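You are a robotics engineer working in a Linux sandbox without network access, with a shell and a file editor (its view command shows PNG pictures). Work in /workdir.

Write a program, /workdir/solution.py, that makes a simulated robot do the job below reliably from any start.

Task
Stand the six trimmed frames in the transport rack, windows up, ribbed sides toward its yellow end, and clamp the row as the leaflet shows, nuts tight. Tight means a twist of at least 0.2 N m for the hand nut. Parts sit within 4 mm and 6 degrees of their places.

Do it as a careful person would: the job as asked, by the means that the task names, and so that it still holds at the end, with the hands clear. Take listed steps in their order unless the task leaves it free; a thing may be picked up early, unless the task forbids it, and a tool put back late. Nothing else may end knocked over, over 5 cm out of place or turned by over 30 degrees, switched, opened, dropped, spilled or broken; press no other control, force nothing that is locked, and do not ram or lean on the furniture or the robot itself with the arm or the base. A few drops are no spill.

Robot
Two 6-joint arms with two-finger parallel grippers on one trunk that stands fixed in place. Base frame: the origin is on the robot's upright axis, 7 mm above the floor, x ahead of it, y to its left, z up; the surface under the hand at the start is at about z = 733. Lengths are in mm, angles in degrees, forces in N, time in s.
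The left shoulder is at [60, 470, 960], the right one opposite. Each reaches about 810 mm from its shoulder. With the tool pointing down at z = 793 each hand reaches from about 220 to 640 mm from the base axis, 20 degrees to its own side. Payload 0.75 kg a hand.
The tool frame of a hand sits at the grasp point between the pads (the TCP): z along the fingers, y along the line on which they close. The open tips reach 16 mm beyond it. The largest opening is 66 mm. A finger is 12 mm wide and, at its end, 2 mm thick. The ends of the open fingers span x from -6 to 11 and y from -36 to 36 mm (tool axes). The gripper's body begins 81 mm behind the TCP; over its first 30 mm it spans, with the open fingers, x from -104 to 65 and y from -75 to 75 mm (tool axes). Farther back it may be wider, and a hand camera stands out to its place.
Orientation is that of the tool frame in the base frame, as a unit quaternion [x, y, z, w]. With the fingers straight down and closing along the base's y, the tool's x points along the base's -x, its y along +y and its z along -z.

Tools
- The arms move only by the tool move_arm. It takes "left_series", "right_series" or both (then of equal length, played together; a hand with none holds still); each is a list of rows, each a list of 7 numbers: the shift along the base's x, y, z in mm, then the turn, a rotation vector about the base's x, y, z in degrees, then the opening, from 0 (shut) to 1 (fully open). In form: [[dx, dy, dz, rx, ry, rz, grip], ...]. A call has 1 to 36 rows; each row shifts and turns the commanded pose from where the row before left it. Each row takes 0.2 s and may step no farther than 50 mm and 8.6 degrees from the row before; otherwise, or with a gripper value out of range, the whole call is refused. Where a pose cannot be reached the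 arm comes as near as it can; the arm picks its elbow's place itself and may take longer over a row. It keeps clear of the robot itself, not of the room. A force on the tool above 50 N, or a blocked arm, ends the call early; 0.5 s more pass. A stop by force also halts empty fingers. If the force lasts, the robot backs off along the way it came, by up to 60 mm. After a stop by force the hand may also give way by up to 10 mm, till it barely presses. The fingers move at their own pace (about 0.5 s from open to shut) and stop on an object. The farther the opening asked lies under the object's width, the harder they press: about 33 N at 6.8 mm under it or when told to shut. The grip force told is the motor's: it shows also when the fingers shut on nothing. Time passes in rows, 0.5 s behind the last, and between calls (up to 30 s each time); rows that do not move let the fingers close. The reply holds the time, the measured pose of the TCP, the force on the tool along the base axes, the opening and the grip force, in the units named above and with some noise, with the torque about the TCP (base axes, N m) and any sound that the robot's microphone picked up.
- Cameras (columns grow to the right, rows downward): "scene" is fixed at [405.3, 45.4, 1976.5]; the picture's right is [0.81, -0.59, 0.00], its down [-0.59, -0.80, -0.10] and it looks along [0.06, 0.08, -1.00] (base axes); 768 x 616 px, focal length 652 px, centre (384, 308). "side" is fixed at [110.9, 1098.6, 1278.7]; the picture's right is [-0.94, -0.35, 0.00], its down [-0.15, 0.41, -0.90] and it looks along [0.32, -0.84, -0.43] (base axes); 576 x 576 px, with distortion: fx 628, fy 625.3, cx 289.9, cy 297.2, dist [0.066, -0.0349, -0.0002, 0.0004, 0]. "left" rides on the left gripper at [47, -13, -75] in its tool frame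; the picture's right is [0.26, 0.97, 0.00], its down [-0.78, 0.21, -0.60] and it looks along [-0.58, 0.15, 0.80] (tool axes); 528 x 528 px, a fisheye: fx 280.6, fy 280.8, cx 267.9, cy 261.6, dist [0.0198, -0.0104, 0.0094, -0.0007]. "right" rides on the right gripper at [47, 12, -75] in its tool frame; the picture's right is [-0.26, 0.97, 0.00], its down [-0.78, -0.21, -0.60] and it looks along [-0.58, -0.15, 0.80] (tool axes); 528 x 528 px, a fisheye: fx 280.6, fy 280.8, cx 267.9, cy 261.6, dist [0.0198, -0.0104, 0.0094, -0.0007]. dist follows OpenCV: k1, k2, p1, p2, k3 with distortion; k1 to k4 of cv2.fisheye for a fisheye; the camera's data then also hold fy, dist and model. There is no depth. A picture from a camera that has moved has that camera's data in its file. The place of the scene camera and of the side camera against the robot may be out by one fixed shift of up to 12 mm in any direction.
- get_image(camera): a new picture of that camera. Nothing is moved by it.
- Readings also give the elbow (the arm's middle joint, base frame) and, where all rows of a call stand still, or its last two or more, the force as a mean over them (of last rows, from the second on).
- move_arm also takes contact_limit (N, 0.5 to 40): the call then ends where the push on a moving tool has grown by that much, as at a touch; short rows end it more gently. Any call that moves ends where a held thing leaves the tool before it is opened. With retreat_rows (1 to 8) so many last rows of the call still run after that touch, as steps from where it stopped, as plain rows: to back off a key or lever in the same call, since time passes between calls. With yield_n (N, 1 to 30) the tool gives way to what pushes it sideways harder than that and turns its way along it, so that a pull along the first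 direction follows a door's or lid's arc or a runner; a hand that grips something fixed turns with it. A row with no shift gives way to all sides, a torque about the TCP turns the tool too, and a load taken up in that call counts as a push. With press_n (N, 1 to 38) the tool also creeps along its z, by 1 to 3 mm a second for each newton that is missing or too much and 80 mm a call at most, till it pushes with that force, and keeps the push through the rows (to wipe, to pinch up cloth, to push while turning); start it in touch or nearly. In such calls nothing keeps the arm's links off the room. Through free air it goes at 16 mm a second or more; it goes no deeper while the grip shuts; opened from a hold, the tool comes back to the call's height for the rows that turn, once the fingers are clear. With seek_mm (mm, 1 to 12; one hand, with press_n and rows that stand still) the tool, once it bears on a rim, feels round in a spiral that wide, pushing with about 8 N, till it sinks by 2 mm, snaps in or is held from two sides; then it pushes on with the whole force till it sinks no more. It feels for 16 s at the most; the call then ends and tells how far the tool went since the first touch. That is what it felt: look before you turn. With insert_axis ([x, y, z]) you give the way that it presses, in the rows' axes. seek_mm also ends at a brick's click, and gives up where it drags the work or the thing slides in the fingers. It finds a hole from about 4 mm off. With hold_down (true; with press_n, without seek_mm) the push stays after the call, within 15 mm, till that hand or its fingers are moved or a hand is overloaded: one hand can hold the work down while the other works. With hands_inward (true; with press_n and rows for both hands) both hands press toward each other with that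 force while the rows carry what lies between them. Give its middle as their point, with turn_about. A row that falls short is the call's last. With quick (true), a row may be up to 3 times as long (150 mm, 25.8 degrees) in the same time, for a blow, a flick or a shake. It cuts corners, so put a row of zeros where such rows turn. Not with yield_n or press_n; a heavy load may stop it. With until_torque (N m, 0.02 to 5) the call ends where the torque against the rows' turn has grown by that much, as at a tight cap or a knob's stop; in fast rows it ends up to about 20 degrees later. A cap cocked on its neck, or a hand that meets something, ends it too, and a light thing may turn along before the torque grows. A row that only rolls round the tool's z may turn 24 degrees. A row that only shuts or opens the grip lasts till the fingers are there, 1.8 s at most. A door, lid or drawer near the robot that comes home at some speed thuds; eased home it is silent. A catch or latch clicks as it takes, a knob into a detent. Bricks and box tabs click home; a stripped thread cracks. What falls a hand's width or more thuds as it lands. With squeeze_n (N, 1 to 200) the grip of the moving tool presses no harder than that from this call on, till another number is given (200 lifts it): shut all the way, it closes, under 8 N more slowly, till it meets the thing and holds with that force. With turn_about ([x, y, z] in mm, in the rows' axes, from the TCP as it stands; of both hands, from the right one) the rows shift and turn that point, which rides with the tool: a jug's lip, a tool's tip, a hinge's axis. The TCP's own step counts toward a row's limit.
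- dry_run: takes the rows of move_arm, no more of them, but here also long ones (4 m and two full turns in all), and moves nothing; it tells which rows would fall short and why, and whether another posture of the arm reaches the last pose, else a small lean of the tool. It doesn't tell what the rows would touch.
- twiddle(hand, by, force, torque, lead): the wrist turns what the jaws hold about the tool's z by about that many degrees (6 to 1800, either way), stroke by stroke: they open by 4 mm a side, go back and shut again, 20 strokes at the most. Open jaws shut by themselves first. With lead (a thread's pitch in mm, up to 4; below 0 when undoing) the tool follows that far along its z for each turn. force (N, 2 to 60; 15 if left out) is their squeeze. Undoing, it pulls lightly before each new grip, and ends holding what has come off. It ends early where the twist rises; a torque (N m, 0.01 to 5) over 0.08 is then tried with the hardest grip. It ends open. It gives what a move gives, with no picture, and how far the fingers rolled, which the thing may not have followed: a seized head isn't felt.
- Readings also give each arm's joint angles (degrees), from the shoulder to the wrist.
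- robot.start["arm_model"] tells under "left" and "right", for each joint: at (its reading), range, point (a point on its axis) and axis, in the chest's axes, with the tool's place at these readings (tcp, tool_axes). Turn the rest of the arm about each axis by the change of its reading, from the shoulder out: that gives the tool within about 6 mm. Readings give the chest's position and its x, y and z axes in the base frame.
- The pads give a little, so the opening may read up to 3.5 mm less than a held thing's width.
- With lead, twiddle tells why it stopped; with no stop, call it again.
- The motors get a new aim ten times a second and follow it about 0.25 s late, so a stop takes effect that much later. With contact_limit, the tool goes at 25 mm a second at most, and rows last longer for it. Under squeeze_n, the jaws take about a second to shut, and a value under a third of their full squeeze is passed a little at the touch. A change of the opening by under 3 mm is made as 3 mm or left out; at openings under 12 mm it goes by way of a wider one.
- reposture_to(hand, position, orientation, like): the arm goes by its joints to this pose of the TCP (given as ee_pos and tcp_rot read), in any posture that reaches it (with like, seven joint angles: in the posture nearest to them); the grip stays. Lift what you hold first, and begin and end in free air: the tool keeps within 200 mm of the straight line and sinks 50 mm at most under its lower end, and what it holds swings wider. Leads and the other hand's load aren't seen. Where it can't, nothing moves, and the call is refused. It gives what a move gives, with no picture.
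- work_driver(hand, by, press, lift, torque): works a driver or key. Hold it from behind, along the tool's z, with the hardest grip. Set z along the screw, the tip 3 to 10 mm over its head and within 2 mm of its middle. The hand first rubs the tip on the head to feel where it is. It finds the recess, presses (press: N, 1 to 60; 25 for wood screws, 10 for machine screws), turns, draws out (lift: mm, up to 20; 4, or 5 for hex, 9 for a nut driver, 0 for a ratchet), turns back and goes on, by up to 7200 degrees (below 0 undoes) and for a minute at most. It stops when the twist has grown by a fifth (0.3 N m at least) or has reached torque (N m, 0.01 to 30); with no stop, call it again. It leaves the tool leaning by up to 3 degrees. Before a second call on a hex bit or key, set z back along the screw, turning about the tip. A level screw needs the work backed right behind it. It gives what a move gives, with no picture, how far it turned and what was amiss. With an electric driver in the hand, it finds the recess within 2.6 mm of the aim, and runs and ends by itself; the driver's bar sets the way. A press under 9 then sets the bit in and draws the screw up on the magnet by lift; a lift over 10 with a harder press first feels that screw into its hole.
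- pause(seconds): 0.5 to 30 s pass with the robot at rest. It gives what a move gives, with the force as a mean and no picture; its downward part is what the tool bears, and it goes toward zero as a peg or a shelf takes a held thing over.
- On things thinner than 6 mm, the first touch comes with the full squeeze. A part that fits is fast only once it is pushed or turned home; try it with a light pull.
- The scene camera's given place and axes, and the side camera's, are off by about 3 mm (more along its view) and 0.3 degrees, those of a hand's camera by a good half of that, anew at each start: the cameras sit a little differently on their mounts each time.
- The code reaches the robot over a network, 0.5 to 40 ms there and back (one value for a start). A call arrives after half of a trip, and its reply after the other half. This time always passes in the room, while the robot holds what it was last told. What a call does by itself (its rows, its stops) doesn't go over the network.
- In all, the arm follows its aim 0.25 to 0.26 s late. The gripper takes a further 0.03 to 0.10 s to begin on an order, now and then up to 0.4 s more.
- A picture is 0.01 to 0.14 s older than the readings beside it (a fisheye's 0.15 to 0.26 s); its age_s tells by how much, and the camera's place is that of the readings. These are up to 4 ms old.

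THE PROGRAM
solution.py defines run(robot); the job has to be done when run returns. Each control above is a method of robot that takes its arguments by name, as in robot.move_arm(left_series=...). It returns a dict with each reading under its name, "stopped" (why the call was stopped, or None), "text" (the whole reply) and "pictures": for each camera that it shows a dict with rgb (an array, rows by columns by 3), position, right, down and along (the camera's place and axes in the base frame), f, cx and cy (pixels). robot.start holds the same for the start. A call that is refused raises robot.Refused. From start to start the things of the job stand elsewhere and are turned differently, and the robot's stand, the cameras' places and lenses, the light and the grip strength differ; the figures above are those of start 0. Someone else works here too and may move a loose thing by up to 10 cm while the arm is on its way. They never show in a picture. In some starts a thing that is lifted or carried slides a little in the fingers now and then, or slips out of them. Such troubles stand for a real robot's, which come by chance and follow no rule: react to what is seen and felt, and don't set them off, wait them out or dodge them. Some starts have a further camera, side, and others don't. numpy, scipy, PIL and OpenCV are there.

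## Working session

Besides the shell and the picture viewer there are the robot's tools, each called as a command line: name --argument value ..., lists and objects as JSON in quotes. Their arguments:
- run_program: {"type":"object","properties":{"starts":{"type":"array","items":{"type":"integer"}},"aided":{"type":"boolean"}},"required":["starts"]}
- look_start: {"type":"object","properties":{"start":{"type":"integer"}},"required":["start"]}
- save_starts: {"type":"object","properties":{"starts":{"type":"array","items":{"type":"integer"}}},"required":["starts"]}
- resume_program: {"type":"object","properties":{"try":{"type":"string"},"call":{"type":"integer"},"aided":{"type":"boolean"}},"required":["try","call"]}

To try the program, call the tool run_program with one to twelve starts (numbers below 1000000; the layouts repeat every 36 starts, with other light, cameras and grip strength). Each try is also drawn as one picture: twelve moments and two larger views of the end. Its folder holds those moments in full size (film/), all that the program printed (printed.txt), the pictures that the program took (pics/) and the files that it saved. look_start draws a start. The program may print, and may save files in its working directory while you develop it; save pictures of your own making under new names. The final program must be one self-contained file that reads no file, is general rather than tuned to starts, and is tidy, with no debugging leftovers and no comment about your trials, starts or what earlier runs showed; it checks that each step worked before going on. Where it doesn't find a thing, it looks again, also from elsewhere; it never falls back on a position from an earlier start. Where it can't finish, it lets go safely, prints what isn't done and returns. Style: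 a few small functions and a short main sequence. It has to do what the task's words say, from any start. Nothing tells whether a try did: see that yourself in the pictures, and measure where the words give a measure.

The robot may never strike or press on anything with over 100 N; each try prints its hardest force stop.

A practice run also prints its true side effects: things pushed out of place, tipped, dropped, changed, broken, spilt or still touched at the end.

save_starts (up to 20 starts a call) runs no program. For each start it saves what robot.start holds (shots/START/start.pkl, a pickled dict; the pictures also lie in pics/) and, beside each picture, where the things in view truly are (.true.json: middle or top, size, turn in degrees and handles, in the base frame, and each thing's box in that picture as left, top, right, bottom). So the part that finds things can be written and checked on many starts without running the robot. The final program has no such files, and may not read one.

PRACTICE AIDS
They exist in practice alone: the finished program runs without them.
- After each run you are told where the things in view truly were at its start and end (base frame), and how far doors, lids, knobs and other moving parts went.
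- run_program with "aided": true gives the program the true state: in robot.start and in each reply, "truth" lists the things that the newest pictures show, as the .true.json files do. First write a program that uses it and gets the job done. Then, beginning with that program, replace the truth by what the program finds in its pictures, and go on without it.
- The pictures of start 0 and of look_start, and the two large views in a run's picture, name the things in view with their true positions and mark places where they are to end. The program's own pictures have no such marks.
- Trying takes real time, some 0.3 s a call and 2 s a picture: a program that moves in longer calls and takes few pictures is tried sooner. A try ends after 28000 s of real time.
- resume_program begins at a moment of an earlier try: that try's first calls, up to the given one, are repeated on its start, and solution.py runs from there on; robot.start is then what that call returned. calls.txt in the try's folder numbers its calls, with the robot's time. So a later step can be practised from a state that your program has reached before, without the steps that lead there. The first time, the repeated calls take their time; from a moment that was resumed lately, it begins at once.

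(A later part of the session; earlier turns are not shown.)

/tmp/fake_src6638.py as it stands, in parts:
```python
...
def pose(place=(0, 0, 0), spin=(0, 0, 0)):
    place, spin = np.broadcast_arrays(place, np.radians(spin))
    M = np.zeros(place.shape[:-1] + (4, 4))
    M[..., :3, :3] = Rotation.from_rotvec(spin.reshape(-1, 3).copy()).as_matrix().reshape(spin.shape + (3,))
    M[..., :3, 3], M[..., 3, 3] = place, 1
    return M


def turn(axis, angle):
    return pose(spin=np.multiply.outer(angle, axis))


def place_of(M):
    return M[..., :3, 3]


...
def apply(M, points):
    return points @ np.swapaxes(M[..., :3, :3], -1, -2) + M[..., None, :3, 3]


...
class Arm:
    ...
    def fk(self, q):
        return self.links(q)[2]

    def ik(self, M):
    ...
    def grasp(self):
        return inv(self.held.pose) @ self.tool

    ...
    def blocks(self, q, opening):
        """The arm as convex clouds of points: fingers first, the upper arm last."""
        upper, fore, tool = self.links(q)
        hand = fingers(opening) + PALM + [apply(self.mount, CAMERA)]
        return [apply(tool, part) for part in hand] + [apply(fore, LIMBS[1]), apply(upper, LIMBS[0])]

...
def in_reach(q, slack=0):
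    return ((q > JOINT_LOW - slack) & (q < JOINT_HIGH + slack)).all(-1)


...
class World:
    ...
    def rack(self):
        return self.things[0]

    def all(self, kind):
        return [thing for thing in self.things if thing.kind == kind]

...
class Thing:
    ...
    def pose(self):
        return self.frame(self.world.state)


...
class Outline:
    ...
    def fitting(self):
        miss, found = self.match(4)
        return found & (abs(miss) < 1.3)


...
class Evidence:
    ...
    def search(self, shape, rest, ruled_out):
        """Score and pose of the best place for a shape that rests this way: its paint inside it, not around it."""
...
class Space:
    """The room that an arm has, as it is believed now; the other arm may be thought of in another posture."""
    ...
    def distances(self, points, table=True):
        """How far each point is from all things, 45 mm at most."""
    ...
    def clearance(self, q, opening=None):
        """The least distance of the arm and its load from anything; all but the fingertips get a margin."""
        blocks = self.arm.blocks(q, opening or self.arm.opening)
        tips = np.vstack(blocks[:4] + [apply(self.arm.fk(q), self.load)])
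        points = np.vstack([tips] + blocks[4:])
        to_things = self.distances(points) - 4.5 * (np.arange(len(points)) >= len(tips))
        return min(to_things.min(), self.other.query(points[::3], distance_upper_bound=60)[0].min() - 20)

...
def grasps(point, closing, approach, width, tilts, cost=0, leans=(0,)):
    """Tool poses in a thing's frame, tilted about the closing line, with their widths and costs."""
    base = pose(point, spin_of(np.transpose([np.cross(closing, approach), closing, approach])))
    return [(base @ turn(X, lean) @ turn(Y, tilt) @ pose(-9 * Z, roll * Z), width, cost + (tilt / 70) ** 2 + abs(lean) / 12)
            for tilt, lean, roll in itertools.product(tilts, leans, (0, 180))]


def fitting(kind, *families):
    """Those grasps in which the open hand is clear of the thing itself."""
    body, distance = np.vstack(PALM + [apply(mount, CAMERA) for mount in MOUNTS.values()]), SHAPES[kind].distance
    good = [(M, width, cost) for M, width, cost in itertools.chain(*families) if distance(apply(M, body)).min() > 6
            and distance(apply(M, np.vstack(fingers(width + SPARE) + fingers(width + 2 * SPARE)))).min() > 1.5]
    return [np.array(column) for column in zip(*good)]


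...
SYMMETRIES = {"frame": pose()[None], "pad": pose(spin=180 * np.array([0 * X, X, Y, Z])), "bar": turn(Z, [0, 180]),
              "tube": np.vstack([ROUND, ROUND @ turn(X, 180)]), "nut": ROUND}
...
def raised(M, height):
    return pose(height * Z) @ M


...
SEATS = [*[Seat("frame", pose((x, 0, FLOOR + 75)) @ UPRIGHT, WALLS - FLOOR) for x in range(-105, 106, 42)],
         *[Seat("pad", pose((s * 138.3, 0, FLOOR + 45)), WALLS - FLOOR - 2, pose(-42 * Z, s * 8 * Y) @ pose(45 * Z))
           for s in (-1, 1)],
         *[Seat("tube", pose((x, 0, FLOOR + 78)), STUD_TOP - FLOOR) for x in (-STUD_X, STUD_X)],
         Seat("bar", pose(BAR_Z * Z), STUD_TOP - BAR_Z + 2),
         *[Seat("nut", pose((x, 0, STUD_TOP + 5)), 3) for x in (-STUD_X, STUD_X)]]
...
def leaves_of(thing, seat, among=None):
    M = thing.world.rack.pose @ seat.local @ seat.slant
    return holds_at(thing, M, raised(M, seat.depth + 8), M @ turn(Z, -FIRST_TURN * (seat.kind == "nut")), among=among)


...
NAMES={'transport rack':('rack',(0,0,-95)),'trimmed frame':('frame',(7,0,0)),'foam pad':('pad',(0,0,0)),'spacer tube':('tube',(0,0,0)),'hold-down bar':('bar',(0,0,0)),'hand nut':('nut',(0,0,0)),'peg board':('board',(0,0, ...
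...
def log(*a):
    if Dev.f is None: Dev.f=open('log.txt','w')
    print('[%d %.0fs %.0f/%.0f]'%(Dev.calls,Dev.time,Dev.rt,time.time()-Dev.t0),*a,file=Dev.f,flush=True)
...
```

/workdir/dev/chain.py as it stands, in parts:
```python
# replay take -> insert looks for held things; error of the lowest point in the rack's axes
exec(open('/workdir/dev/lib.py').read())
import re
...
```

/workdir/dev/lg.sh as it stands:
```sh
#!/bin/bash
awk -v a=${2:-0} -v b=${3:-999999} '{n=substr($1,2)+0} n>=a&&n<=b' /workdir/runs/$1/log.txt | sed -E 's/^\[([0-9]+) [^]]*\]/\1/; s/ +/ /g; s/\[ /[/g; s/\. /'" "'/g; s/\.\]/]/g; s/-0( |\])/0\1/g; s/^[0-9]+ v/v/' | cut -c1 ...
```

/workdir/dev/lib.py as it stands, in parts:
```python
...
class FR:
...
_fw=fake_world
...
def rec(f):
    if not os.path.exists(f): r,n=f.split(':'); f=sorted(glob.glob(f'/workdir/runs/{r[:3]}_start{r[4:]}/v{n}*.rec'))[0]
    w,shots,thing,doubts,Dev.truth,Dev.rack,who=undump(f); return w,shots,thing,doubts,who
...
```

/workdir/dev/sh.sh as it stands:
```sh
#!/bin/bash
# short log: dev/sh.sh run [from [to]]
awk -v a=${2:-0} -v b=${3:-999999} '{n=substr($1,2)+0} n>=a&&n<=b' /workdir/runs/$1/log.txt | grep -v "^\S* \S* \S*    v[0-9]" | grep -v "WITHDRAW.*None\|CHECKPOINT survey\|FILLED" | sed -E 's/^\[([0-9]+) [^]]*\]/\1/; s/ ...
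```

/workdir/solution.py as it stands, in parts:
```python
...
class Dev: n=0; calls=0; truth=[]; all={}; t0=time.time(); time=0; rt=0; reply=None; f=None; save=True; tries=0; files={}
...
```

View /tmp/m.png

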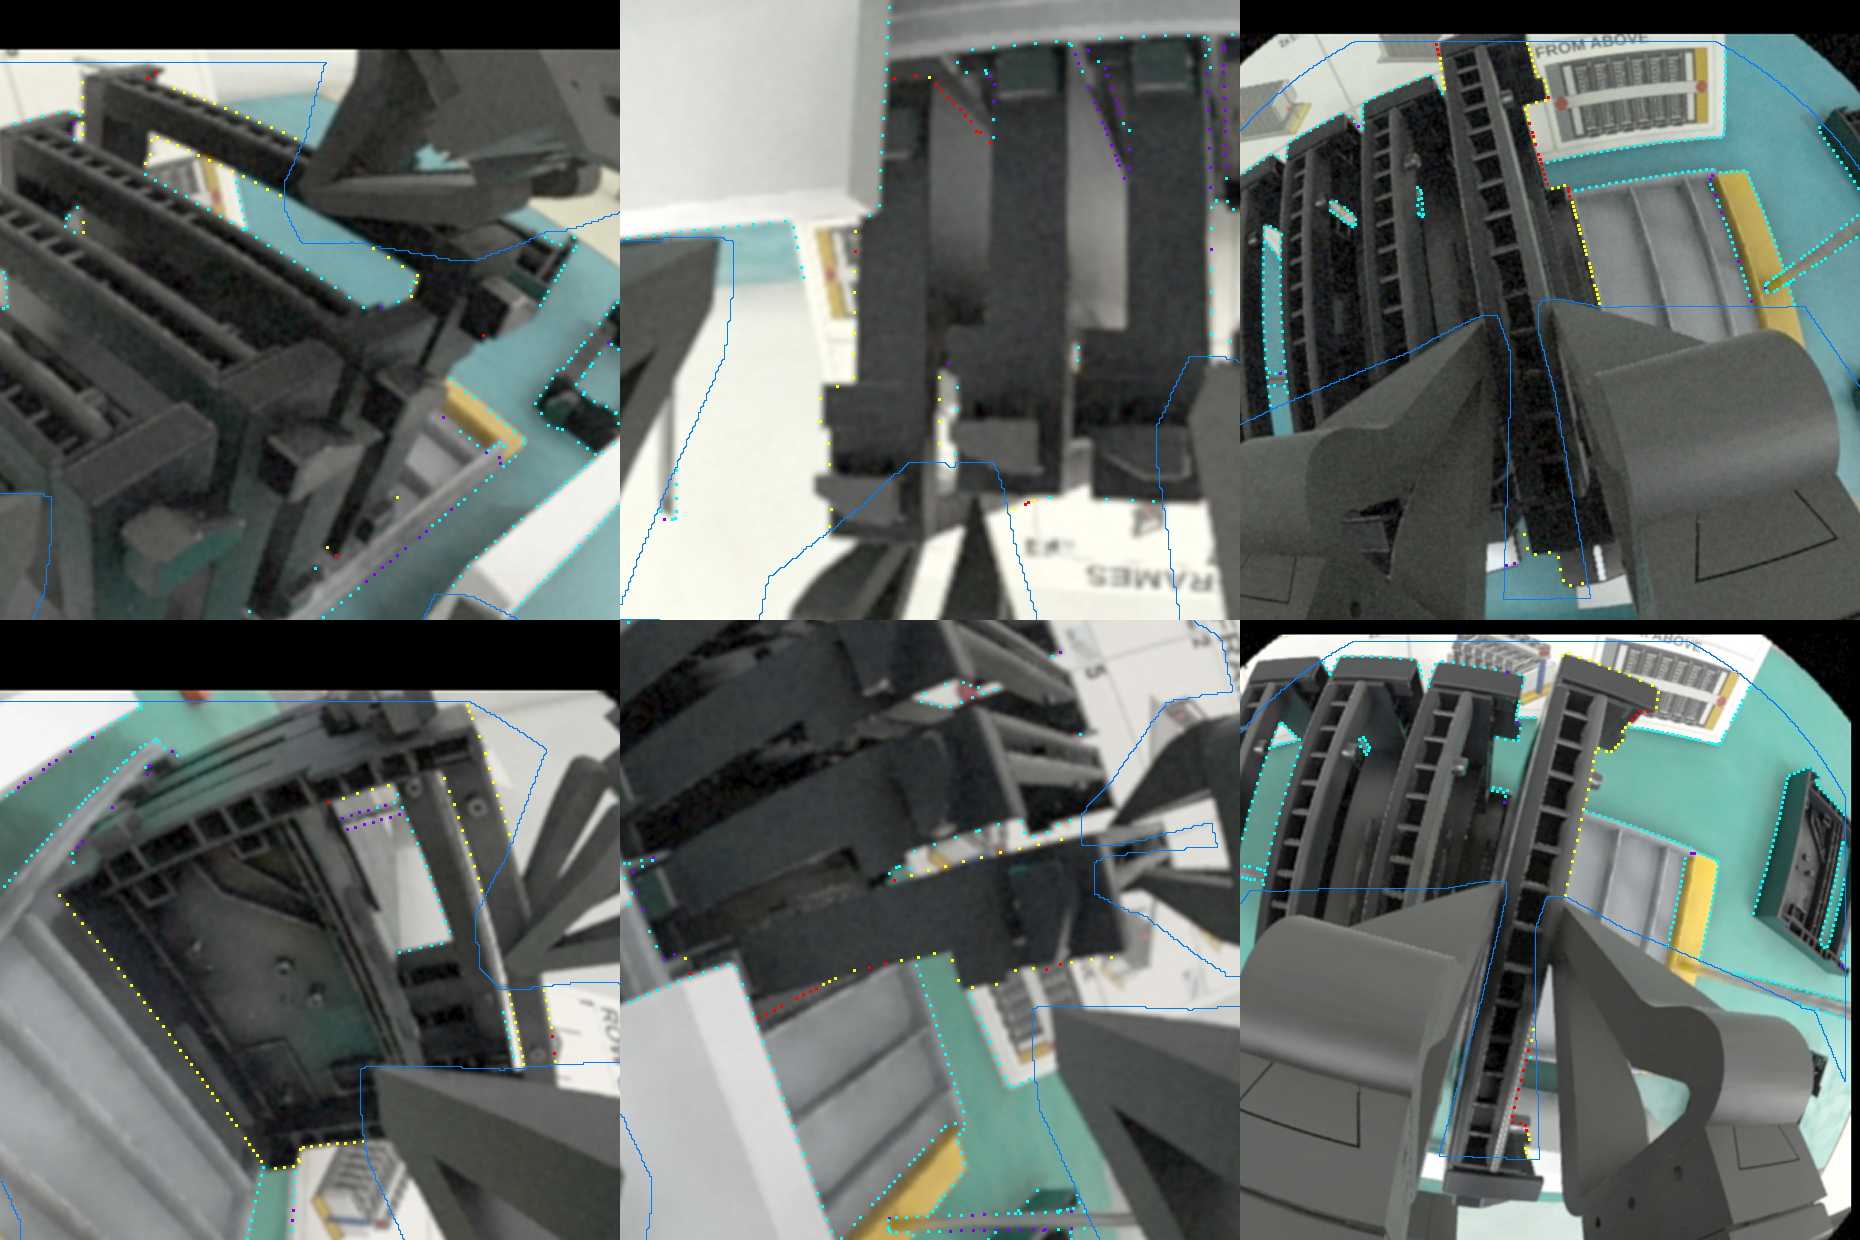

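```bash
cd /workdir && grep -l "seek_mm\|press_n" runs/*/solution.py dev/*.py bak/*/*.py; grep -l "twiddle" runs/*/solution.py; dev/sh.sh 026_start1 1112 | sed 's/ TROUBLE stopped in//; s/(\(left\|right\) hand): the//; s/; the comm.*//;s/ @ .*//; s/grew by the amount asked//' | tr '\n' ' '; echo;  dev/sh.sh 026_start9 1016 1200 | sed 's/ TROUBLE stopped in//; s/(\(left\|right\) hand): the//; s/; the comm.*//;s/ @ .*//; s/grew by the amount asked//' | tr '\n' ' '; sed -n 1076,1086p runs/026_start9/calls.txt | cut -c1-200
cat > dev/racktrack.py <<'E'
exec(open('/workdir/dev/lib.py').read())
class Un(Un):
    def persistent_load(s,n): return None if 'imread' in n else eval(n)
for r in sys.argv[1:]:
    last=None; print(r)
    for f in sorted(glob.glob(f'/workdir/runs/{r}/v*.rec')):
        w,shots,t,d,who=rec(f); R=Dev.rack; k=(*R['centre'],R['yaw'])
        if last is None or np.abs(np.subtract(k,last)).max()>1: print(' ',f[-10:-4],who[0],t.kind,k,end=';'); last=k
    print()
E
python3 dev/racktrack.py 026_start9 026_start1 026_start5 026_start2 026_start7
```

```text
runs/013_start9/solution.py
1112 sits True [168.9 0.5 194.8] true [167.7 0.8 195 ] 0 168.0 1112 CHECKPOINT tighten T-0.03 194.5  1130 REPLY {'stopped': 'stopped in row 5  torque  1132 row 5  torque  194.1! T-0.02 192.8 T0.0 191.5 T0.01 190.2  1165 REPLY {'stopped': 'stopped in row 3  torque  1167 row 3  torque  190.1!  1174 REPLY {'stopped': 'stopped in row 14  torque  1176 row 14  torque  190.1!  1183 REPLY {'stopped': 'stopped in row 7  torque  1185 row 7  torque  190.0!  1188 TIGHT 1188 CHECKPOINT tighten T0.22 193.8  1205 REPLY {'stopped': 'stopped in row 7  torque  1207 row 7  torque  193.9! T0.18 193.4  1222 REPLY {'stopped': 'stopped in row 5  torque  1224 row 5  torque  193.3! T-0.08 192.8 T0.21 192.4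  1249 REPLY {'stopped': 'stopped in row 12  torque  1251 row 12  torque  192.5! T0.22 192.1 T0.2 191.7 T0.15 191.1 T0.18 190.6 T0.24 190.2 T0.24 189.7 T0.35 189.2 T0.25 188.7 T0.22 188.1  1332 REPLY {'stopped': 'stopped in row 35  torque  1334 row 35  torque  188.3! T0.66 187.5  1349 REPLY {'stopped': 'stopped in row 3  torque  1351 row 3  torque  187.7!  1358 REPLY {'stopped': 'stopped in row 18  held thing left the tool 1360 row 18  held thing left the tool 187.7!  1363 TIGHT 1363 CHECKPOINT tighten T-0.02 188.1  1379 REPLY {'stopped': 'stopped in row 14  torque  1381 row 14  torque  188.3!  1389 REPLY {'stopped': 'stopped in row 31  torque  1391 row 31  torque  188.2!  1394 TIGHT 1396 END cpu 506 
1016 sits True [167.6 -0.5 195 ] true [168.2 0.7 195 ] 0 106.0 1016 CHECKPOINT tighten T0.06 193.5 T0.07 192.4  1042 REPLY {'stopped': 'stopped in row 12  torque  1044 row 12  torque  192.3! T0.12 191.0 T0.09 189.7 T0.12 188.5 T0.05 187.3  1083 REPLY {'stopped': 'stopped in row 35  held thing left the tool 1085 row 35  held thing left the tool 187.3! T0.18 186.1 T0.03 185.0  1117 TROUBLE a nut does not come tight 1173 FOUND ra2/0 fr1/0 fr1/0 fr1/0 fr0/0 fr2/2 fr1/0 pa2/0 pa0/0 tu1/0 tu0/0 ba0/0 nu1/0 nu0/0 le25/0 bo1/0 1173 CHECKPOINT tighten 1182 REPLY {'stopped': 'stopped in row 12  held thing left the tool 1184 row 12  held thing left the tool 186.8!  1192 REPLY {'stopped': 'stopped in row 13  held thing left the tool 1194 row 13  held thing left the tool 186.9!  1197 TIGHT 1197 CHECKPOINT tighten 1199 TROUBLE the right arm has no room at its goal 1076 2215.9 s move_arm
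1077 2217.5 s move_arm
1078 2223.2 s move_arm
1079 2224.2 s pause
1080 2224.3 s get_image
1081 2226.1 s move_arm
1082 2227.6 s move_arm
1083 2235.7 s move_arm
1084 2236.5 s reposture_to
1085 2237.2 s reposture_to
1086 2238.8 s move_arm
026_start9
  0055_1 look_around rack (487.0, 42.0, 840.0, -81.0);  0885_1 sits rack (485.0, 43.0, 840.0, -80.0);  1056_9 turn_nut nut (483.0, 42.0, 840.0, -81.0);  1089_3 turn_nut nut (491.0, 42.0, 840.0, -83.0);  1104_4 turn_nut nut (486.0, 50.0, 840.0, -90.0);  1173_5 look_around rack (490.0, 53.0, 840.0, -92.0);  1252_8 look_around rack (491.0, 55.0, 840.0, -92.0);
026_start1
  0055_1 look_around rack (516.0, 12.0, 832.0, -74.0);  1112_0 sits nut (514.0, 12.0, 832.0, -74.0);  1244_5 turn_nut nut (512.0, 10.0, 832.0, -75.0);  1287_0 turn_nut nut (510.0, 9.0, 832.0, -76.0);  1311_3 turn_nut nut (508.0, 7.0, 832.0, -77.0);  1338_6 turn_nut nut (506.0, 5.0, 832.0, -78.0);  1367_9 turn_nut nut (512.0, 10.0, 832.0, -76.0);
026_start5
  0055_1 look_around rack (512.0, -42.0, 840.0, -90.0);  1073_0 sits rack (510.0, -41.0, 840.0, -89.0);
026_start2
  0055_1 look_around rack (578.0, -31.0, 843.0, -91.0);
026_start7
  0055_1 look_around rack (570.0, -23.0, 831.0, -99.0);
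```

```bash
cd /workdir && for s in 1 9; do grep " stroke " runs/026_start$s/log.txt | sed -E 's/^\[([0-9]+) [^]]*\] +stroke/\1/; s/ +/ /g; s/False/./; s/True/!/; s/\[[^]]* ([0-9]+)\. *\]/\1/' | tr '\n' ';'; echo; done; grep -n "twiddle" -B3 -A6 runs/013_start9/solution.py | head -60; head -c 2500 runs/013_start9/printed.txt; ls runs/013_start9 | head
```

```text
1125 42 . z 194.5 195 0 241.0;1134 42 ! z 194.1 194 0 -82.0;1144 42 . z 192.8 194 0 -104.0;1152 42 . z 191.5 193 0 -72.0;1160 42 . z 190.2 192 0 -41.0;1169 42 ! z 190.1 191 0 -8.0;1178 42 ! z 190.1 191 0 -11.0;1187 42 ! z 190.0 190 0 251.0;1200 19 . z 193.8 195 0 167.0;1209 19 ! z 193.9 195 0 22.0;1217 19 . z 193.4 195 0 8.0;1226 19 ! z 193.3 194 0 224.0;1234 19 . z 192.8 194 0 216.0;1242 19 . z 192.4 194 0 72.0;1253 19 ! z 192.5 193 0 -71.0;1261 19 . z 192.1 193 0 -104.0;1269 19 . z 191.7 193 0 112.0;1277 19 . z 191.1 192 0 -32.0;1285 19 . z 190.6 191 0 183.0;1293 19 . z 190.2 191 0 38.0;1301 19 . z 189.7 190 0 254.0;1309 19 . z 189.2 190 0 110.0;1317 19 . z 188.7 189 0 -36.0;1325 19 . z 188.1 189 0 180.0;1336 19 ! z 188.3 188 0 36.0;1344 19 . z 187.5 188 0 -73.0;1353 19 ! z 187.7 188 0 152.0;1362 19 ! z 187.7 188 0 151.0;1374 42 . z 188.1 190 0 220.0;1383 42 ! z 188.3 189 0 252.0;1393 42 ! z 188.2 189 0 167.0;
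1027 42 . z 193.5 195 0 -71.0;1037 42 . z 192.4 194 0 -41.0;1046 42 ! z 192.3 192 0 -11.0;1054 42 . z 191.0 192 0 -71.0;1062 42 . z 189.7 191 0 -43.0;1070 42 . z 188.5 190 0 -11.0;1078 42 . z 187.3 189 0 19.0;1087 42 ! z 187.3 188 0 49.0;1102 42 . z 186.1 187 0 -43.0;1117 42 . z 185.0 187 0 -44.0;1186 42 ! z 186.8 187 0 -44.0;1196 42 ! z 186.9 187 0 -49.0;1263 42 ! z 186.6 187 0 -50.0;1272 42 ! z 186.8 187 0 -53.0;
1049-    arm.grip(40); nut_truth(arm,'opened')
1050-    arm.grip(0); nut_truth(arm,'shut')
1051-    for k in range(3):
1052:        r=robot.twiddle(hand='left',by=360,lead=1.25,torque=.4); arm.note(r); log(r['text']); nut_truth(arm,'twiddle')
1053-    checkpoint(world,'end')
1054-  except Exception: log(traceback.format_exc()); print(traceback.format_exc()[-800:])
1055-RESUME="/workdir/runs/012_start9/ck396.pkl"
calls.txt
ck415.pkl
film
film.png
log.txt
pics
printed.txt
solution.py
```

```bash
cd /workdir && (dev/lg.sh 026_start9 484 636; dev/lg.sh 026_start5 776 953; dev/lg.sh 026_start2 1069 1215 ) | grep "TAKE\|insert.* tube\|poke" | sed 's/insert //; s/ tube//' | tr '\n' ';' | sed 's/;\([0-9]* TAKE\)/\n\1/g; s/;v/\nv/g'
```

```text
492 TAKE [230 402 833] left at[0 0 68] z[0.2 0 -1 ] y[0.3 1 0 ] c0.3 [23 -35 151 -2 54 9]
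v0513_4 rrl 0.98 moved 1.4 0.2 err [-1 -0.3 -0.2 0.2 -0.3 0 ];518 poke 178.2 [0.1 0.9]
v0527_6 rrl 0.95 moved 0.4 0.4 err [-0.3 -0.5 -0.7 -1.3 0.7 0 ];537 poke 167.5 [-0.6 0.7]
v0546_8 rrl 0.96 moved 0.8 0.6 err [-1 -0.2 -0.1 -0.2 0.1 0 ];552 poke 167.9 [-0.4 0.2]
v0562_0 rrl 0.95 moved 1.0 0.6 err [-0.5 -0.4 0.2 -1.4 0.7 0 ];569 poke 168.1 [0.7 0.6]
v0581_2 rrl 0.97 moved 0.2 0.4 err [-0.4 0 0.5 -1.3 0.7 0 ];587 poke 178.0 [-0.4 0.5]
v0596_4 rrl 0.99 moved 0.1 0.4 err [-0.6 0.6 -0.1 -0.1 0.4 0 ];600 poke 167.9 [0 -0.3]
v0610_6 rrl 0.98 moved 0.4 0.3 err [0.1 0.1 0.1 -0.1 0.2 0 ];625 poke 1.1 [1.3 0.5]
784 TAKE [366 314 833] left at[0 0 68] z[0.4 -0.2 -0.9] y[0.5 0.9 0 ] c0.3 [26 -11 139 5 22 -7]
798 TAKE [344 -68 1029] right at[0 0 -68] z[-0.1 0.9 0.3] y[1 0.1 -0.1] c0.8 [28 33 121 118 97 28]
v0822_0 llr 0.96 moved 1.1 1.1 err [-0.3 -1.5 0.3 1.7 0.2 0 ];829 poke 178.6 [0.4 0.5]
v0839_2 llr 0.96 moved 0.4 0.2 err [0.2 -1.4 0.2 0 0.2 0 ];845 poke 168.2 [-0.2 0.2]
v0857_4 llr 0.94 moved 0.7 0.4 err [0.3 -0.8 0.3 0.5 -0.4 0 ];864 poke 178.3 [0.2 -0.3]
v0874_6 llr 0.92 moved 1.0 1.0 err [0.1 -0.8 0.1 0.2 -0.5 0 ];882 poke 168.4 [-0.1 0 ]
v0891_8 llr 0.95 moved 0.5 0.4 err [0.1 -1.7 0.6 -0.3 -0.3 0 ];898 poke 178.0 [-0.8 -0.1]
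v0907_0 llr 0.93 moved 0.8 0.5 err [0.4 -0.9 0 0.6 -0.1 0 ];914 poke 167.8 [-0.1 0.7]
v0925_2 llr 0.94 moved 0.8 0.7 err [0.5 -1.4 0.5 0.5 -0.4 0 ];943 poke 1.1 [0.5 -0.3]
1075 TAKE [370 348 836] left at[0 0 68] z[0.6 -0.1 -0.8] y[0.1 1 0 ] c0.5 [31 -14 147 -56 18 73]
v1096_1 rrl 0.99 moved 1.3 0.3 err [-1.3 -1.2 -0.4 -0.1 -0.1 0 ];1104 poke 168.3 [1.6 0 ]
v1115_3 rrl 0.98 moved 0.7 0.5 err [-0.3 -1.4 -0.7 -0.2 0.3 0 ];1122 poke 168.1 [0.7 1.7]
v1131_5 rrl 0.99 moved 1.4 1.2 err [-0.4 -1.8 0.3 -1.4 0.6 0 ];1139 poke 178.1 [1.6 0.6]
v1150_7 rrl 0.95 moved 0.8 0.7 err [-0.8 -1.1 -0.4 -0.3 0.3 0 ];1160 poke 167.5 [0.6 0.5]
v1169_9 rrl 0.97 moved 1.4 0.8 err [-1 -1.5 0 -0.5 -0.1 0 ];1176 poke 167.9 [0.9 0 ]
v1185_1 rrl 0.98 moved 1.0 1.0 err [-1.1 -1.6 -0.1 -1.7 1 0 ];1204 poke 1.2 [0.9 1.7];
```

```bash
cd /workdir && W=230 dev/lg.sh 026_start11 660 732 | grep -v "try\|sits\|FILLED\|WITHD"; cat > dev/t15.py <<'E'
exec(open('/workdir/dev/lib.py').read())
w,shots,t,d,who=rec('026_11:073'); _spot(shots,t,d); arm=w.arms[1]; seat=SEATS[7]
L=leaves_of(t,seat); print([(h.arm.name,k,round(h.cost,1)) for (a,k),h in L.items()])
leave=leaves_of(t,seat,among=(arm.grasp[None],[arm.width],[0])).get((arm,0))
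M=w.rack.pose@seat.local@seat.slant; print(place_of(w.rack.pose),[(x.kind,place_of(inv(w.rack.pose)@x.pose).round()) for x in w.things if x.kind in('frame','leaflet')])
for h in(0,10,20):
    q=arm.ik(raised(M,h)@leave.grasp); s=Space(arm); print(h,q,in_reach(q),s.clearance(q),s.distances(apply(arm.fk(q),s.load)).min(),np.array([s.distances(b).min() for b in arm.blocks(q,arm.opening)]))
E
python3 dev/t15.py
```

```text
660 CHECKPOINT ('pad', 138.3)
v0668_0 examine rr pad 1.00 moved 0.9 0.3 err [-0.6 -2.6 0 0 0 -0.1]
668 TAKE pad [447 -310 793] right at[0 -44 37] z[0 -0.1 -1 ] y[-0.9 -0.3 0 ] c0.3 [20 24 102 -10 55 -84]
v0674_1 approach r pad 1.00 moved 0.6 0.2 err [-0.7 -3.1 0 0 0 -0.3]
v0680_2 take r pad 0.99 moved 0.4 0.4 err [-0.9 -2.8 0.5 -0.5 0.6 -0.1]
680 taken open 10.2 off [-0.7 -0.2 -1.3] [0.2 0.2 0 ]
680 EXCHANGE ('table', 5.9, [394.0, -584.0, 793.0], 'right at[0 -43 38] z[-0.1 0.1 -1 ] y[0.9 0.4 0 ] c0.0', 'right at[0 -44 37] z[-0.1 0.1 -1 ] y[0.9 0.4 0 ] c3.5')
v0684_3 set_down r pad 0.99 moved 0.1 0.1 err [-0.9 -3.5 0.1 0.1 0 -0.6]
689 TAKE pad [394 -584 793] right at[0 -44 37] z[-0.1 0.1 -1 ] y[0.9 0.4 0 ] c3.5 [-17 12 120 8 53 44]
v0692_4 approach r pad 0.99 moved 0.4 0.7 err [-0.6 -3.7 0 0 0 -0.1]
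v0698_5 take r pad 0.99 moved 0.9 0.4 err [-0.5 -3.1 -0.5 0.2 -0.3 0 ]
698 taken open 10.2 off [-0.6 0.1 -0.8] [-0.2 0.4 0 ]
698 EXCHANGE ('table', 5.8, [392.0, -441.0, 793.0], 'right at[0 -43 38] z[-0.1 0.1 -1 ] y[0.7 0.7 0 ] c0.0', 'right at[0 -44 37] z[-0.1 0.1 -1 ] y[0.7 0.7 0 ] c3.5')
v0701_6 set_down r pad 0.99 moved 0.4 0.2 err [-1 -4.3 -0.4 0 0.1 -0.8]
706 TAKE pad [392 -441 793] right at[0 -44 37] z[-0.1 0.1 -1 ] y[0.7 0.7 0 ] c3.5 [7 10 124 8 51 48]
v0708_7 approach r pad 1.00 moved 0.8 0.8 err [-1.4 -4.7 0 0 0 -0.7]
v0714_8 take r pad 0.99 moved 0.3 0.7 err [-2.5 -4.6 0.1 0 1.3 -0.6]
714 taken open 10.2 off [-0.4 0.1 -0.4] [0.4 0 -0.2]
714 EXCHANGE ('table', 5.8, [405.0, -484.0, 793.0], 'right at[0 -44 37] z[-0.1 0.1 -1 ] y[0.8 0.7 0 ] c0.0', 'right at[0 -44 37] z[-0.1 0.1 -1 ] y[0.8 0.6 0 ] c3.5')
v0717_9 set_down r pad 0.99 moved 0.2 0.1 err [-1.7 -5.1 0.1 -0.3 -0.1 -0.6]
721 TAKE pad [405 -484 793] right at[0 -44 37] z[-0.1 0.1 -1 ] y[0.8 0.6 0 ] c3.5 [-1 11 122 8 52 44]
v0723_0 approach r pad 1.00 moved 0.7 0.1 err [-1.2 -5.7 0 0 0 -0.7]
v0731_1 take r pad 0.99 moved 1.8 0.7 err [-0.9 -5.5 -0.3 -0.7 0.4 -0.4]
731 taken open 10.2 off [0.6 0.1 0.5] [-0.1 0.5 -0.1]
731 INSERT right [17 51 49 9 88 2]
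731 TROUBLE the right arm has no room at its goal @ fill insert go travel route
[('right', 30, np.float64(3.6))]
[ 570.86 -124.61  747.79] [('leaflet', array([-115.,  217.,  133.])), ('frame', array([-105.,    1.,   87.])), ('frame', array([-63.,   1.,  87.])), ('frame', array([-21.,   1.,  88.])), ('frame', array([21.,  1., 88.])), ('frame', array([64.,  1., 88.])), ('frame', array([104.,   1.,  88.]))]
0 [17.32 51.21 49.07  8.53 87.83  1.69] True -1.0904760273620147 2.2345479447195533 [25.33 28.3   5.01 13.58  3.41 12.36  5.8   9.89  6.14 24.72 45.   45.  ]
10 [17.32 50.7  48.11  8.52 89.28  1.9 ] True -1.0904845157728245 3.0091345134172918 [25.33 30.62  5.01 14.31  3.41 14.5   7.87 19.09 16.14 33.35 45.   45.  ]
20 [17.32 50.26 47.02  8.52 90.79  2.13] True -1.090493003231325 7.727782652776133 [25.33 32.22  5.01 17.39  3.41 16.28  8.15 28.82 26.13 42.58 45.   45.  ]
```

```bash
cd /workdir && cat dev/fake.py; cat dev/t9.py; W=200 dev/lg.sh 026_start2 1343 1475 | grep -v "WITHD\|FILLED\|sits\|FOUND\|REPLY"; W=200 dev/lg.sh 026_start7 191 216 | grep -v "WITHD\|FILLED\|sits\|FOUND\|REPLY"
```

```text
import sys,glob,json,pickle,os
src=''.join(open(f).read() for f in sorted(glob.glob('/workdir/src/[1-9]_*.py')))+open('/workdir/src/hook.py').read()
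open('/tmp/fake_src.py','w').write(src); exec(compile(src,'/tmp/fake_src.py','exec'))
def log(*a): pass
class FR:
    def __init__(s,i): s.start=pickle.load(open(f'/workdir/shots/{i}/start.pkl','rb')); s.t=0
def play(self,rows,**k):
    self.world.robot.t+=.2*len(rows)+.5*(1+len(rows)//36); self.read=self.wanted; self.opening=max(self.jaws,16)
def fake_world(i):
    w=World(FR(i)); th={}
    for f in glob.glob(f'/workdir/shots/{i}/pics/*.true.json'):
        for t in json.load(open(f))['things']:
            if t['name'] in NAMES and abs(t['centre'][1])<750: th[t['name'],tuple(t['centre'])]=true_pose(t)
    w.state[w.height]=[M for k,M in th.values() if k=='rack'][0][2,3]-740
    for k,M in th.values(): Thing(w,k,M,[1,1,0,0,0,1])
    w.area=Delaunay(np.vstack([apply(t.pose,t.shape.corners)[:,:2] for t in w.things]))
    for a in w.arms: a.read=a.wanted=PARKED; a.command=a.fk(PARKED)
    return w
if __name__=='__main__':
  Arm.play=play
  class Shot:
    def __init__(s,w,arm=None): s.pose=arm.tool@arm.mount
  def absorb(shot,*f): return {t:1 for t in f}
  for st in eval(sys.argv[1]):
    w=fake_world(st); out=[]; t0=time.time()
    for i,(kind,seat) in enumerate(seats_of(w.all('rack')[0])):
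        thing=min((t for t in w.all(kind) if t.seat is None),key=lambda t:(inv(seat.base.pose)@t.pose)[0,3]//2000*1000*(kind=='frame')+norm(place_of(t.pose-seat.pose)))
        o=kind[:2]+':'
        try:
          for leg in range(4):
            arm,hold,width,target=next_leg(thing,seat); T=target.pose@hold
            o+=arm.name[0].upper()+'%d'%np.degrees(np.arccos(-T[2,2]*.999999))+('v' if abs(T[2,1])>.7 else 'l' if abs(T[2,1])>.2 else '')+('@%d'%abs((hold@pose(9*Z))[0,3]*1.001) if kind in('bar','frame') else '')
            if len(sys.argv)>2: pick(arm,thing,hold,width); put_down(arm,target,width); arm.held=None
            thing.put(target.pose,w,ON_TABLE)
            if target.depth: break
        except Trouble as e: o+='XXX'+str(e)[-9:]
        for a in w.arms: a.held=None
        thing.put(seat.pose@(pose(-45*Z)@turn(Y,4.5*(13-2*i))@pose(45*Z) if kind=='pad' else pose()),w,ON_TABLE); thing.seat=i; out.append(o)
    print(st,' '.join(out),'%.0fs %.0f'%(time.time()-t0,w.robot.t),flush=True)
exec(open('lib.py').read())
def d(h,M):
    T=M@h.grasp; return '%s%d%s@%d(%.1f)'%(h.arm.name[0].upper(),np.degrees(np.arccos(-T[2,2]*.999999)),'v' if abs(T[2,1])>.7 else 'l%d'%np.degrees(np.arccos(abs(h.grasp[:3,1]).max()*.9999)) if abs(T[2,1])>.1 else '',(h.grasp@pose(9*Z))[0,3]*1.001,h.cost)
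KINDS=sys.argv[2].split(',')
print({k:len(v[0]) for k,v in GRASPS.items()},len(MAKESHIFT[0]))
for st in eval(sys.argv[1]):
    w=fake_world(st); out=[]; t0=time.time()
    for seat in SEATS:
        M=w.rack.pose@seat.local
        free=sorted((t for t in w.all(seat.kind) if not t.seat),key=lambda t:((inv(w.rack.pose)@t.pose)[0,3]>0,gap(t.pose,M)[0])); thing=free[0]
        if seat.kind in KINDS:
            also=[raised(M,seat.depth+15)]+[M@turn(Z,-35)]*(seat.kind=='nut')
            leaves=holds_at(free[0],M,*also); o=None
            for thing in free:
                takes=holds_at(thing,thing.pose,raised(thing.pose,45)); c=takes.keys()&leaves.keys()
                if takes: break
            if c: o=d(leaves[min(c,key=lambda k:takes[k].cost+leaves[k].cost)],M)
            elif not takes and seat.kind=='frame':
                takes=holds_at(thing,thing.pose,raised(thing.pose,45),among=MAKESHIFT); h=min(takes.values(),key=first,default=None); o=h and 'MS%d:'%h.width+d(h,thing.pose)
            else:
                e=best_exchange(thing,takes.values(),leaves.values())
                if e: o=e[1].arm.name[0]+'_^'[e[5]]+d(e[2],M)
            out.append(seat.kind[0]+':'+(o or 'XXX%d/%d'%(len(takes),len(leaves))))
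        thing.put(w.rack.pose@pose((np.sign(seat.local[0,3])*138.5,0,57)) if seat.kind=='pad' else M,w,ON_TABLE); thing.seat=seat
    print(st,' '.join(out).replace('@0',''),'%.0fs'%(time.time()-t0),flush=True)
1343 CHECKPOINT ('bar', 0.0)
v1350_0 examine rl bar 1.00 moved 1.0 0.0 err [1.3 -1.2 0 0 0 0.4]
1350 TAKE bar [337 -8 756] right at[0 0 5] z[0.2 0.7 -0.7] y[-1 0.1 -0.1] c3.4 [53 38 108 120 19 -148]
v1355_1 approach r bar 0.91 moved 0.1 0.1 err [1.3 -1.3 0 0 0 0.3]
v1361_2 take r bar 0.82 moved 3.1 5.4 err [2.5 -1.1 2 -1.2 -5.4 -1.2]
1361 taken open 30.2 off [0.2 0.1 1.4] [-1.9 -4.9 1.4]
1361 INSERT right [29 54 42 47 60 -77]
1365 TROUBLE stopped in row 6 (right hand): the held thing left the tool; the commanded pose is now the measured one @ insert go travel follow play
1367 CHECKPOINT survey
v1420_3 look_around srr rack 0.76 moved 0.5 0.0 err [1.6 -0.7 0.1 0 0 -0.7]
1420 CHECKPOINT ('bar', 0.0)
v1427_4 examine lr bar 0.98 moved 1.1 1.1 err [0.9 -0.9 -0.5 0.8 0 0.3]
1427 EXCHANGE ('table', 6.4, [421.0, -377.0, 756.0], 'right at[0 0 3] z[0 0 -1] y[0.9 0.5 0 ] c1.4', 'right at[12 0 7] z[0.2 -0.6 -0.7] y[-0.8 -0.5 0.2] c2.6')
1427 TAKE bar [338 -12 756] right at[0 0 3] z[0 0 -1] y[-1 0.1 0 ] c1.4 [59 50 67 -1 62 -24]
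v1433_5 approach r bar 1.00 moved 0.7 0.2 err [0.6 -2.1 -0.8 0.8 -0.2 0.1]
v1442_6 take r bar 1.00 moved 0.9 0.6 err [1.7 -3 -1.5 -1.2 -0.8 0.1]
1442 taken open 29.8 off [-1.3 -1.1 -1.1] [0.4 0.4 -0.1]
1442 EXCHANGE ('table', 4.9, [318.0, -370.0, 756.0], 'right at[1 -1 4] z[0 0 -1] y[-1 0 0] c0.0', 'right at[-12 0 7] z[-0.2 -0.6 -0.7] y[-1 0 0.2] c2.6')
v1446_7 set_down r bar 1.00 moved 0.5 0.1 err [1.8 -1.8 0.8 0.2 0 -0.5]
1451 TAKE bar [318 -370 756] right at[-12 0 7] z[-0.2 -0.6 -0.7] y[-1 0 0.2] c2.6 [37 34 115 -26 68 -41]
v1456_8 approach r bar 1.00 moved 1.9 0.4 err [2.7 -1.7 0 0 0 0.1]
v1462_9 take r bar 0.99 moved 3.0 7.2 err [4 0.5 3 -12.2 -7.4 -1 ]
1462 taken open 29.8 off [0.5 -1.1 -0.6] [-0.6 -6.8 0.7]
1462 INSERT right [35 55 33 21 62 119]
v1473_0 insert llr bar 0.88 moved 3.1 9.7 err [-2.7 -1.4 -0.3 21.4 1.2 0.2]
v1473_1 insert llr rack 0.68++ moved 0.2 0.0 err [1.6 0.5 0.1 0 0 -0.6]
1473 TROUBLE the right arm does not reach that far @ fill insert poke settle glide
1474 TROUBLE the right arm does not reach that far @ withdraw glide
191 CHECKPOINT ('frame', -21.0)
199 try 151 0.76
199 try 30 0.45
v0199_0 examine ll frame 0.84 moved 0.7 0.2 err [-1.7 2 0 0 0 -0.8]
199 TAKE frame [677 332 810] left at[-35 67 -10] z[0.6 -0.1 -0.8] y[0.1 1 0 ] c1.0 [14 31 90 -13 21 18]
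v0206_1 approach l frame 0.70 moved 0.3 0.1 err [-1.6 1.7 0 0 0 -0.6]
214 TROUBLE stopped in row 9 (left hand): the held thing left the tool; the commanded pose is now the measured one @ fetch take glide follow play
216 CHECKPOINT survey
```

```bash
cd /workdir && cat > dev/t15.py <<'E'
exec(open('/workdir/dev/lib.py').read())
G={x:fitting('bar',grasps((x,0,3),Y,-Z,30,range(-60,61,1)))[0] for x in(0,12,20,28)}
print(sorted({round(np.degrees(np.arctan2(g[0,2],-g[2,2]))*np.sign(g[0,0])) for g in G[0]})[::1][0:200:1][0],max({round(np.degrees(np.arctan2(g[0,2],-g[2,2]))*np.sign(g[0,0])) for g in G[0]}))
for st in range(36):
    w=_fw(st); R=w.rack.pose; o=[]
    for x,g in G.items():
        for lean in range(0,40):
            M=R@pose((171+27)*Z)@turn(X,[lean,-lean])[:,None,None]@SYMMETRIES['bar'][:,None]@g
            if any((in_reach(q)&(q[...,2]>27)).any() for a in w.arms for q in [a.ik(M)]): break
        o.append(lean)
    if o[0]: print(st,place_of(R).round(),round(np.degrees(np.arctan2(R[1,0],R[0,0]))),o)
print(FR(0).start['arm_model']['right'])
E
python3 dev/t15.py
```

```text
-45 41
2 [578. -31. 748.] -91 [4, 1, 0, 0]
6 [573.  42. 748.] -97 [7, 5, 4, 3]
8 [585. -24. 731.] -90 [7, 5, 3, 2]
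15 [585. -22. 731.] -80 [11, 7, 4, 1]
21 [569. -18. 750.] -89 [5, 3, 1, 0]
26 [616.  55. 742.] -98 [20, 19, 18, 17]
32 [573. -13. 748.] -81 [6, 2, 0, 0]
{'at': [54.35, 28.75, 0.0, 55.02, 0.01, 97.05, 54.24], 'range': [[-175.0, 175.0], [-104.0, 70.0], [0.0, 0.0], [2.0, 178.0], [-175.0, 175.0], [-105.0, 126.0], [-175.0, 175.0]], 'point': [[60.0, -470.0, -48.1], [60.0, -470.0, 0.0], [60.0, -470.0, 0.0], [174.5, -310.3, 234.4], [290.4, -148.7, 256.1], [348.3, -68.0, 266.9], [347.4, -69.2, 162.2]], 'axis': [[0.0, 0.0, 1.0], [-0.8126, 0.5828, 0.0], [0.0, 0.0, 0.0], [-0.8126, 0.5828, 0.0], [0.5794, 0.8078, 0.1084], [-0.8126, 0.5828, 0.0002], [-0.0086, -0.0116, -0.9999]], 'slides': [False, False, False, False, False, False, False], 'tcp': [346.7, -70.3, 67.2], 'tool_axes': [[-1.0, -0.0011, 0.0078], [-0.0012, 0.9999, -0.0116], [-0.0078, -0.0116, -0.9999]]}
```

```bash
cd /workdir && python3 - <<'E'
import re,glob
for f in sorted(glob.glob('runs/02[56]_start*/log.txt')):
    L=open(f).read().split('\n')
    for i,l in enumerate(L):
        m=re.search(r'\[(\d+) .*TAKE (frame|bar) \[.*?\] (\w+) at\[(.*?)\] z\[(.*?)\]',l)
        if m:
            at=[float(x) for x in m[4].split()]; z=[float(x) for x in m[5].split()]
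            nx=next((x for x in L[i+1:i+9] if 'taken' in x or 'TROUBLE' in x),'')
            nn=next((re.search(r'moved \S+ \S+',x)[0] for x in L[i+1:i+12] if ' insert ' in x or 'set_down' in x),'')
            if at[0]!=0 or at[1]!=67: print(f[5:-8].replace('_start',':'),m[1],m[2][0],m[3][0],*map(int,at),'z%.1f'%z[2],re.sub(r' +',' ',nx.split(']',1)[-1]).replace('taken open ','').replace('off','')[:50],nn[6:])
E
```

```text
025:0 336 f r 0 -74 16 z-1.0  1.7  [-1.4 0.8 -5.2] [ 1.3 -0.2 -1.1] 
025:0 606 f r -35 68 -7 z-1.0  14.3  [ 0.6 -0.1 -0.5] [ 0.9 0.5 -0.5] 
025:0 742 f r 0 -74 16 z-1.0  1.8  [-1.5 0.6 -3.4] [ 1. 0.1 -0.7] 
025:0 1275 b l 0 0 3 z-0.9  29.8  [0. 0.1 0.7] [ 0.6 0.2 -0.3] 
025:5 103 f l 25 67 -10 z-0.9  16.4  [1.8 0.9 0.3] [ 0.9 -0.1 -0.7] 
025:5 117 f r -35 68 -7 z-0.6  14.6  [ 0.9 -0.7 -0.2] [-0.6 0.1 -0.6] 
025:5 228 f l -35 67 -10 z-0.9  16.4  [ 0.9 -0.7 -0.6] [ 0.3 0.6 -0.4] 
025:5 684 f l 25 67 -10 z-0.9  16.4  [-2. 1. 3.] [ 1.3 1.2 -0.8] 
025:5 703 f r -35 67 -10 z-0.6  16.4  [-0.2 -0.4 1.9] [-2. -0.8 -2.1] 
025:5 1221 f r 0 68 -7 z-1.0  14.3  [-0.3 0.1 1.5] [0.2 0.8 0.6] 
025:5 1469 f r -35 68 -7 z-1.0  14.6  [-1. 0.1 0.4] [ 1.2 0.3 -0. ] 
025:9 344 f r -35 68 -7 z-0.9  14.5  [-0.5 0.5 1.7] [ 0.8 0.7 -0.4] 
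025:9 493 f r 25 68 -7 z-0.9  14.3  [-1.5 0.3 0.1] [0.3 0.1 0.1] 
025:9 506 f l -35 67 -10 z-0.6  16.2  [ 1.4 -0.3 0.1] [-0.4 -0.5 -0.4] 
025:9 1003 b l 0 0 3 z-0.9  29.8  [-0.7 -0.1 1.2] [ 0.4 0.8 -0.2] 
026:0 520 f r 0 -74 16 z-1.0  1.7  [-3.5 0.4 -4.3] [ 0.5 0. -0.2] 6.0 0.9
026:0 589 f r -35 68 -7 z-1.0  14.3  [-0.4 -0.2 -0.2] [ 0.8 0.4 -0.5] 2.0 1.9
026:1 244 f l 25 68 -7 z0.0  14.3  [-0.5 -1. 0.2] [-0.4 -0.1 1.7] 
026:1 278 f r -35 67 -10 z-0.6  16.1  [-0.6 -2. 0.4] [ 0.2 -0.2 0. ] 1.5 0.9
026:1 428 f r 0 68 -7 z-1.0  14.0  [-1.2 -0.6 -2.3] [-1.5 -0. 0.6] 0.2 0.3
026:1 529 f r -35 68 -7 z-1.0  14.0  [-0.1 -0.8 -0.4] [0.3 0.2 0.1] 2.0 0.8
026:1 830 b l -12 0 7 z-0.9  31.5  [-0.6 1.3 -0.9] [-0.5 -0.1 -0.7] 3.3 1.2
026:11 61 f r 0 68 -7 z0.0  14.3  [-0.7 -0.4 0.1] [-0.1 0. 0.3] 0.3 0.4
026:11 106 f l 25 67 -10 z-0.8  16.4  [0.9 2.9 0.1] [ 2.1 -0.1 -1.9] 
026:11 137 f r -35 67 -10 z-0.6  16.4  [ 0.1 -1.3 -0.5] [ 0.7 -0.1 -0.6] 0.9 0.7
026:11 304 f l 25 67 -10 z-0.9  16.4  [-1.9 0. -0.4] [0.5 0.1 0.2] 1.1 1.2
026:11 318 f r -35 67 -10 z-0.8  16.4  [ 0.2 -0.8 -0.8] [-0.7 -0.3 1.2] 1.1 1.2
026:11 399 f r 0 -74 16 z-0.9  1.9  [ 1. -2.5 -0.2] [-2.1 -0. 0.4] 
026:11 503 f r 25 68 -7 z-1.0  14.3  [-0.7 0.3 -1.8] [1. 0.3 0.3] 0.6 0.2
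026:2 143 f l 25 67 -10 z-0.9  16.0  [ 1.7 0.7 -1. ] [ 1.8 0.5 -1.1] 
026:2 172 f r -35 68 -7 z-0.8  14.2  [ 1.3 -0.7 0.5] [ 1.6 0.5 -0.7] 0.9 0.2
026:2 221 f l 25 67 -10 z-1.0  16.0  [ 0.1 0. -0.5] [ 0.1 -0.1 0.1] 
026:2 239 f r -35 68 -7 z-0.7  14.0  [0.7 0.7 0.6] [-0.8 1.9 -1.4] 2.1 3.0
026:2 310 f l 25 67 -10 z-0.9  16.2  [ 0.2 -0.3 -0.2] [ 0.3 -0. -0.4] 0.7 0.8
026:2 324 f r -35 67 -10 z-0.6  16.0  [-1.4 -1. -0.6] [-0.3 -0.2 0.1] 0.7 0.8
026:2 383 f r -35 68 -7 z-0.9  14.2  [-0.3 -0. -1.1] [1. 0.7 0.3] 1.5 0.9
026:2 438 f r 0 68 -7 z-1.0  14.2  [ 1.1 0.2 -0.7] [ 0.1 0.3 -0.3] 0.5 0.4Traceback (most recent call last):
  File "<stdin>", line 9, in <module>
  File "<stdin>", line 9, in <genexpr>
TypeError: 'NoneType' object is not subscriptable
```

```bash
cd /workdir && for a in "1 366 366" "9 892 892" "0 279 279" "0 372 389" "0 719 727" "29 62 77"; do set -- $a; W=140 dev/lg.sh 026_start$1 $2 $3 | grep "^v\|TAKE\|EXCH"; echo; done
cat > dev/track.py <<'E'
exec(open('/workdir/dev/lib.py').read())
class Un(Un):
    def persistent_load(s,n): return None if 'imread' in n else eval(n)
r,kind,a,b=sys.argv[1:5]; seen=[]
for f in sorted(glob.glob(f'/workdir/runs/{r}/v*.rec')):
    n=int(f[-10:-6])
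    if n>int(b): break
    w,shots,t,d,who=rec(f)
    for x in Dev.truth:
        k=np.array([*x['centre'],x.get('yaw',0),x.get('tilt',0)])
        if NAMES[x['name']][0]==kind and all(abs(k-s)[:3].max()>2 for s in seen):
            seen.append(k)
            if n>=int(a): print(n,who[0],t.kind,k.astype(int),end='; ')
print()
E
python3 dev/track.py 026_start0 pad 0 790; python3 dev/track.py 026_start9 nut 0 950 | cut -c1-600; python3 dev/track.py 026_start29 nut 0 140;  python3 dev/track.py 026_start1 frame 350 425; python3 dev/track.py 026_start0 frame 335 445
```

```text
v0366_0 examine rr frame 0.45++ moved 15.0 0.2 err [1.5 0.8 0 0 0 -0.3]

v0892_3 examine ll nut 0.40++ moved 1.1 0.0 err None

v0279_0 sits ll rack 0.59++ moved 0.1 0.2 err [7.9 2.1 -2 0 0 -0.6]
v0279_1 sits ll frame 0.39++ moved 0.9 1.0 err [-1.4 -0.3 -0.3 -0.1 -1.6 -1.2]

v0373_8 set_down l frame 0.60 moved 1.6 0.8 err [13.6 18.6 -4.9 0.1 -9.2 179.4]
378 TAKE frame [408 450 806] left at[0 67 -10] z[0 0.3 -0.9] y[-1 0.1 0 ] c0.8 [15 8 119 -23 59 112]
v0382_9 approach l frame 0.55 moved 6.4 0.6 err [12 7.1 0 0 0 179.6]
v0389_0 take ll frame 0.17++ moved 0.0 0.0 err [12 7.1 0 0 0 179.6]

v0719_6 sits ll rack 0.70 moved 0.4 0.2 err [7.4 1.9 -2 0 0 -0.3]
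v0719_7 sits ll pad 0.92 moved 0.3 0.2 err [-0.7 0.9 0.5 0.1 -0.2 0.1]
v0727_8 examine ll pad 0.29++ moved 0.0 0.0 err [-5.1 34.3 19 -7.8 -89.8 7.9]

v0068_3 approach l nut 0.01 moved 0.0 0.0 err None
v0077_4 take ll nut 0.01++ moved 0.0 0.0 err None

55 look_around rack [362 228 778  -1   0]; 55 look_around rack [367  23 778   1   0]; 475 insert frame [306  21 759 168  90]; 686 take pad [359 227 822  -1   0]; 700 insert pad [509 220 814  89   9]; 719 sits rack [507 217 791  88   0]; 
55 look_around rack [222 283 753   9   0]; 55 look_around rack [ 330  343  753 -173    0]; 789 take nut [ 331  344  798 -173    1]; 799 insert nut [ 459  206  953 -102    3]; 885 sits rack [ 457  208  940 -151    0]; 892 examine nut [216 194 753  21   0]; 
55 look_around rack [ 672  133  749 -176    0]; 55 look_around rack [354 334 749 -56   0]; 68 approach nut [ 698  215  749 -175    0]; 
358 sits rack [517 -11 825  16  90]; 366 examine frame [ 651 -365  755 -161    0]; 
367 take frame [496  57 861  -1  90]; 373 set_down frame [386 466 844 -95  95]; 382 approach frame [389 463 808 -96  90]; 
```

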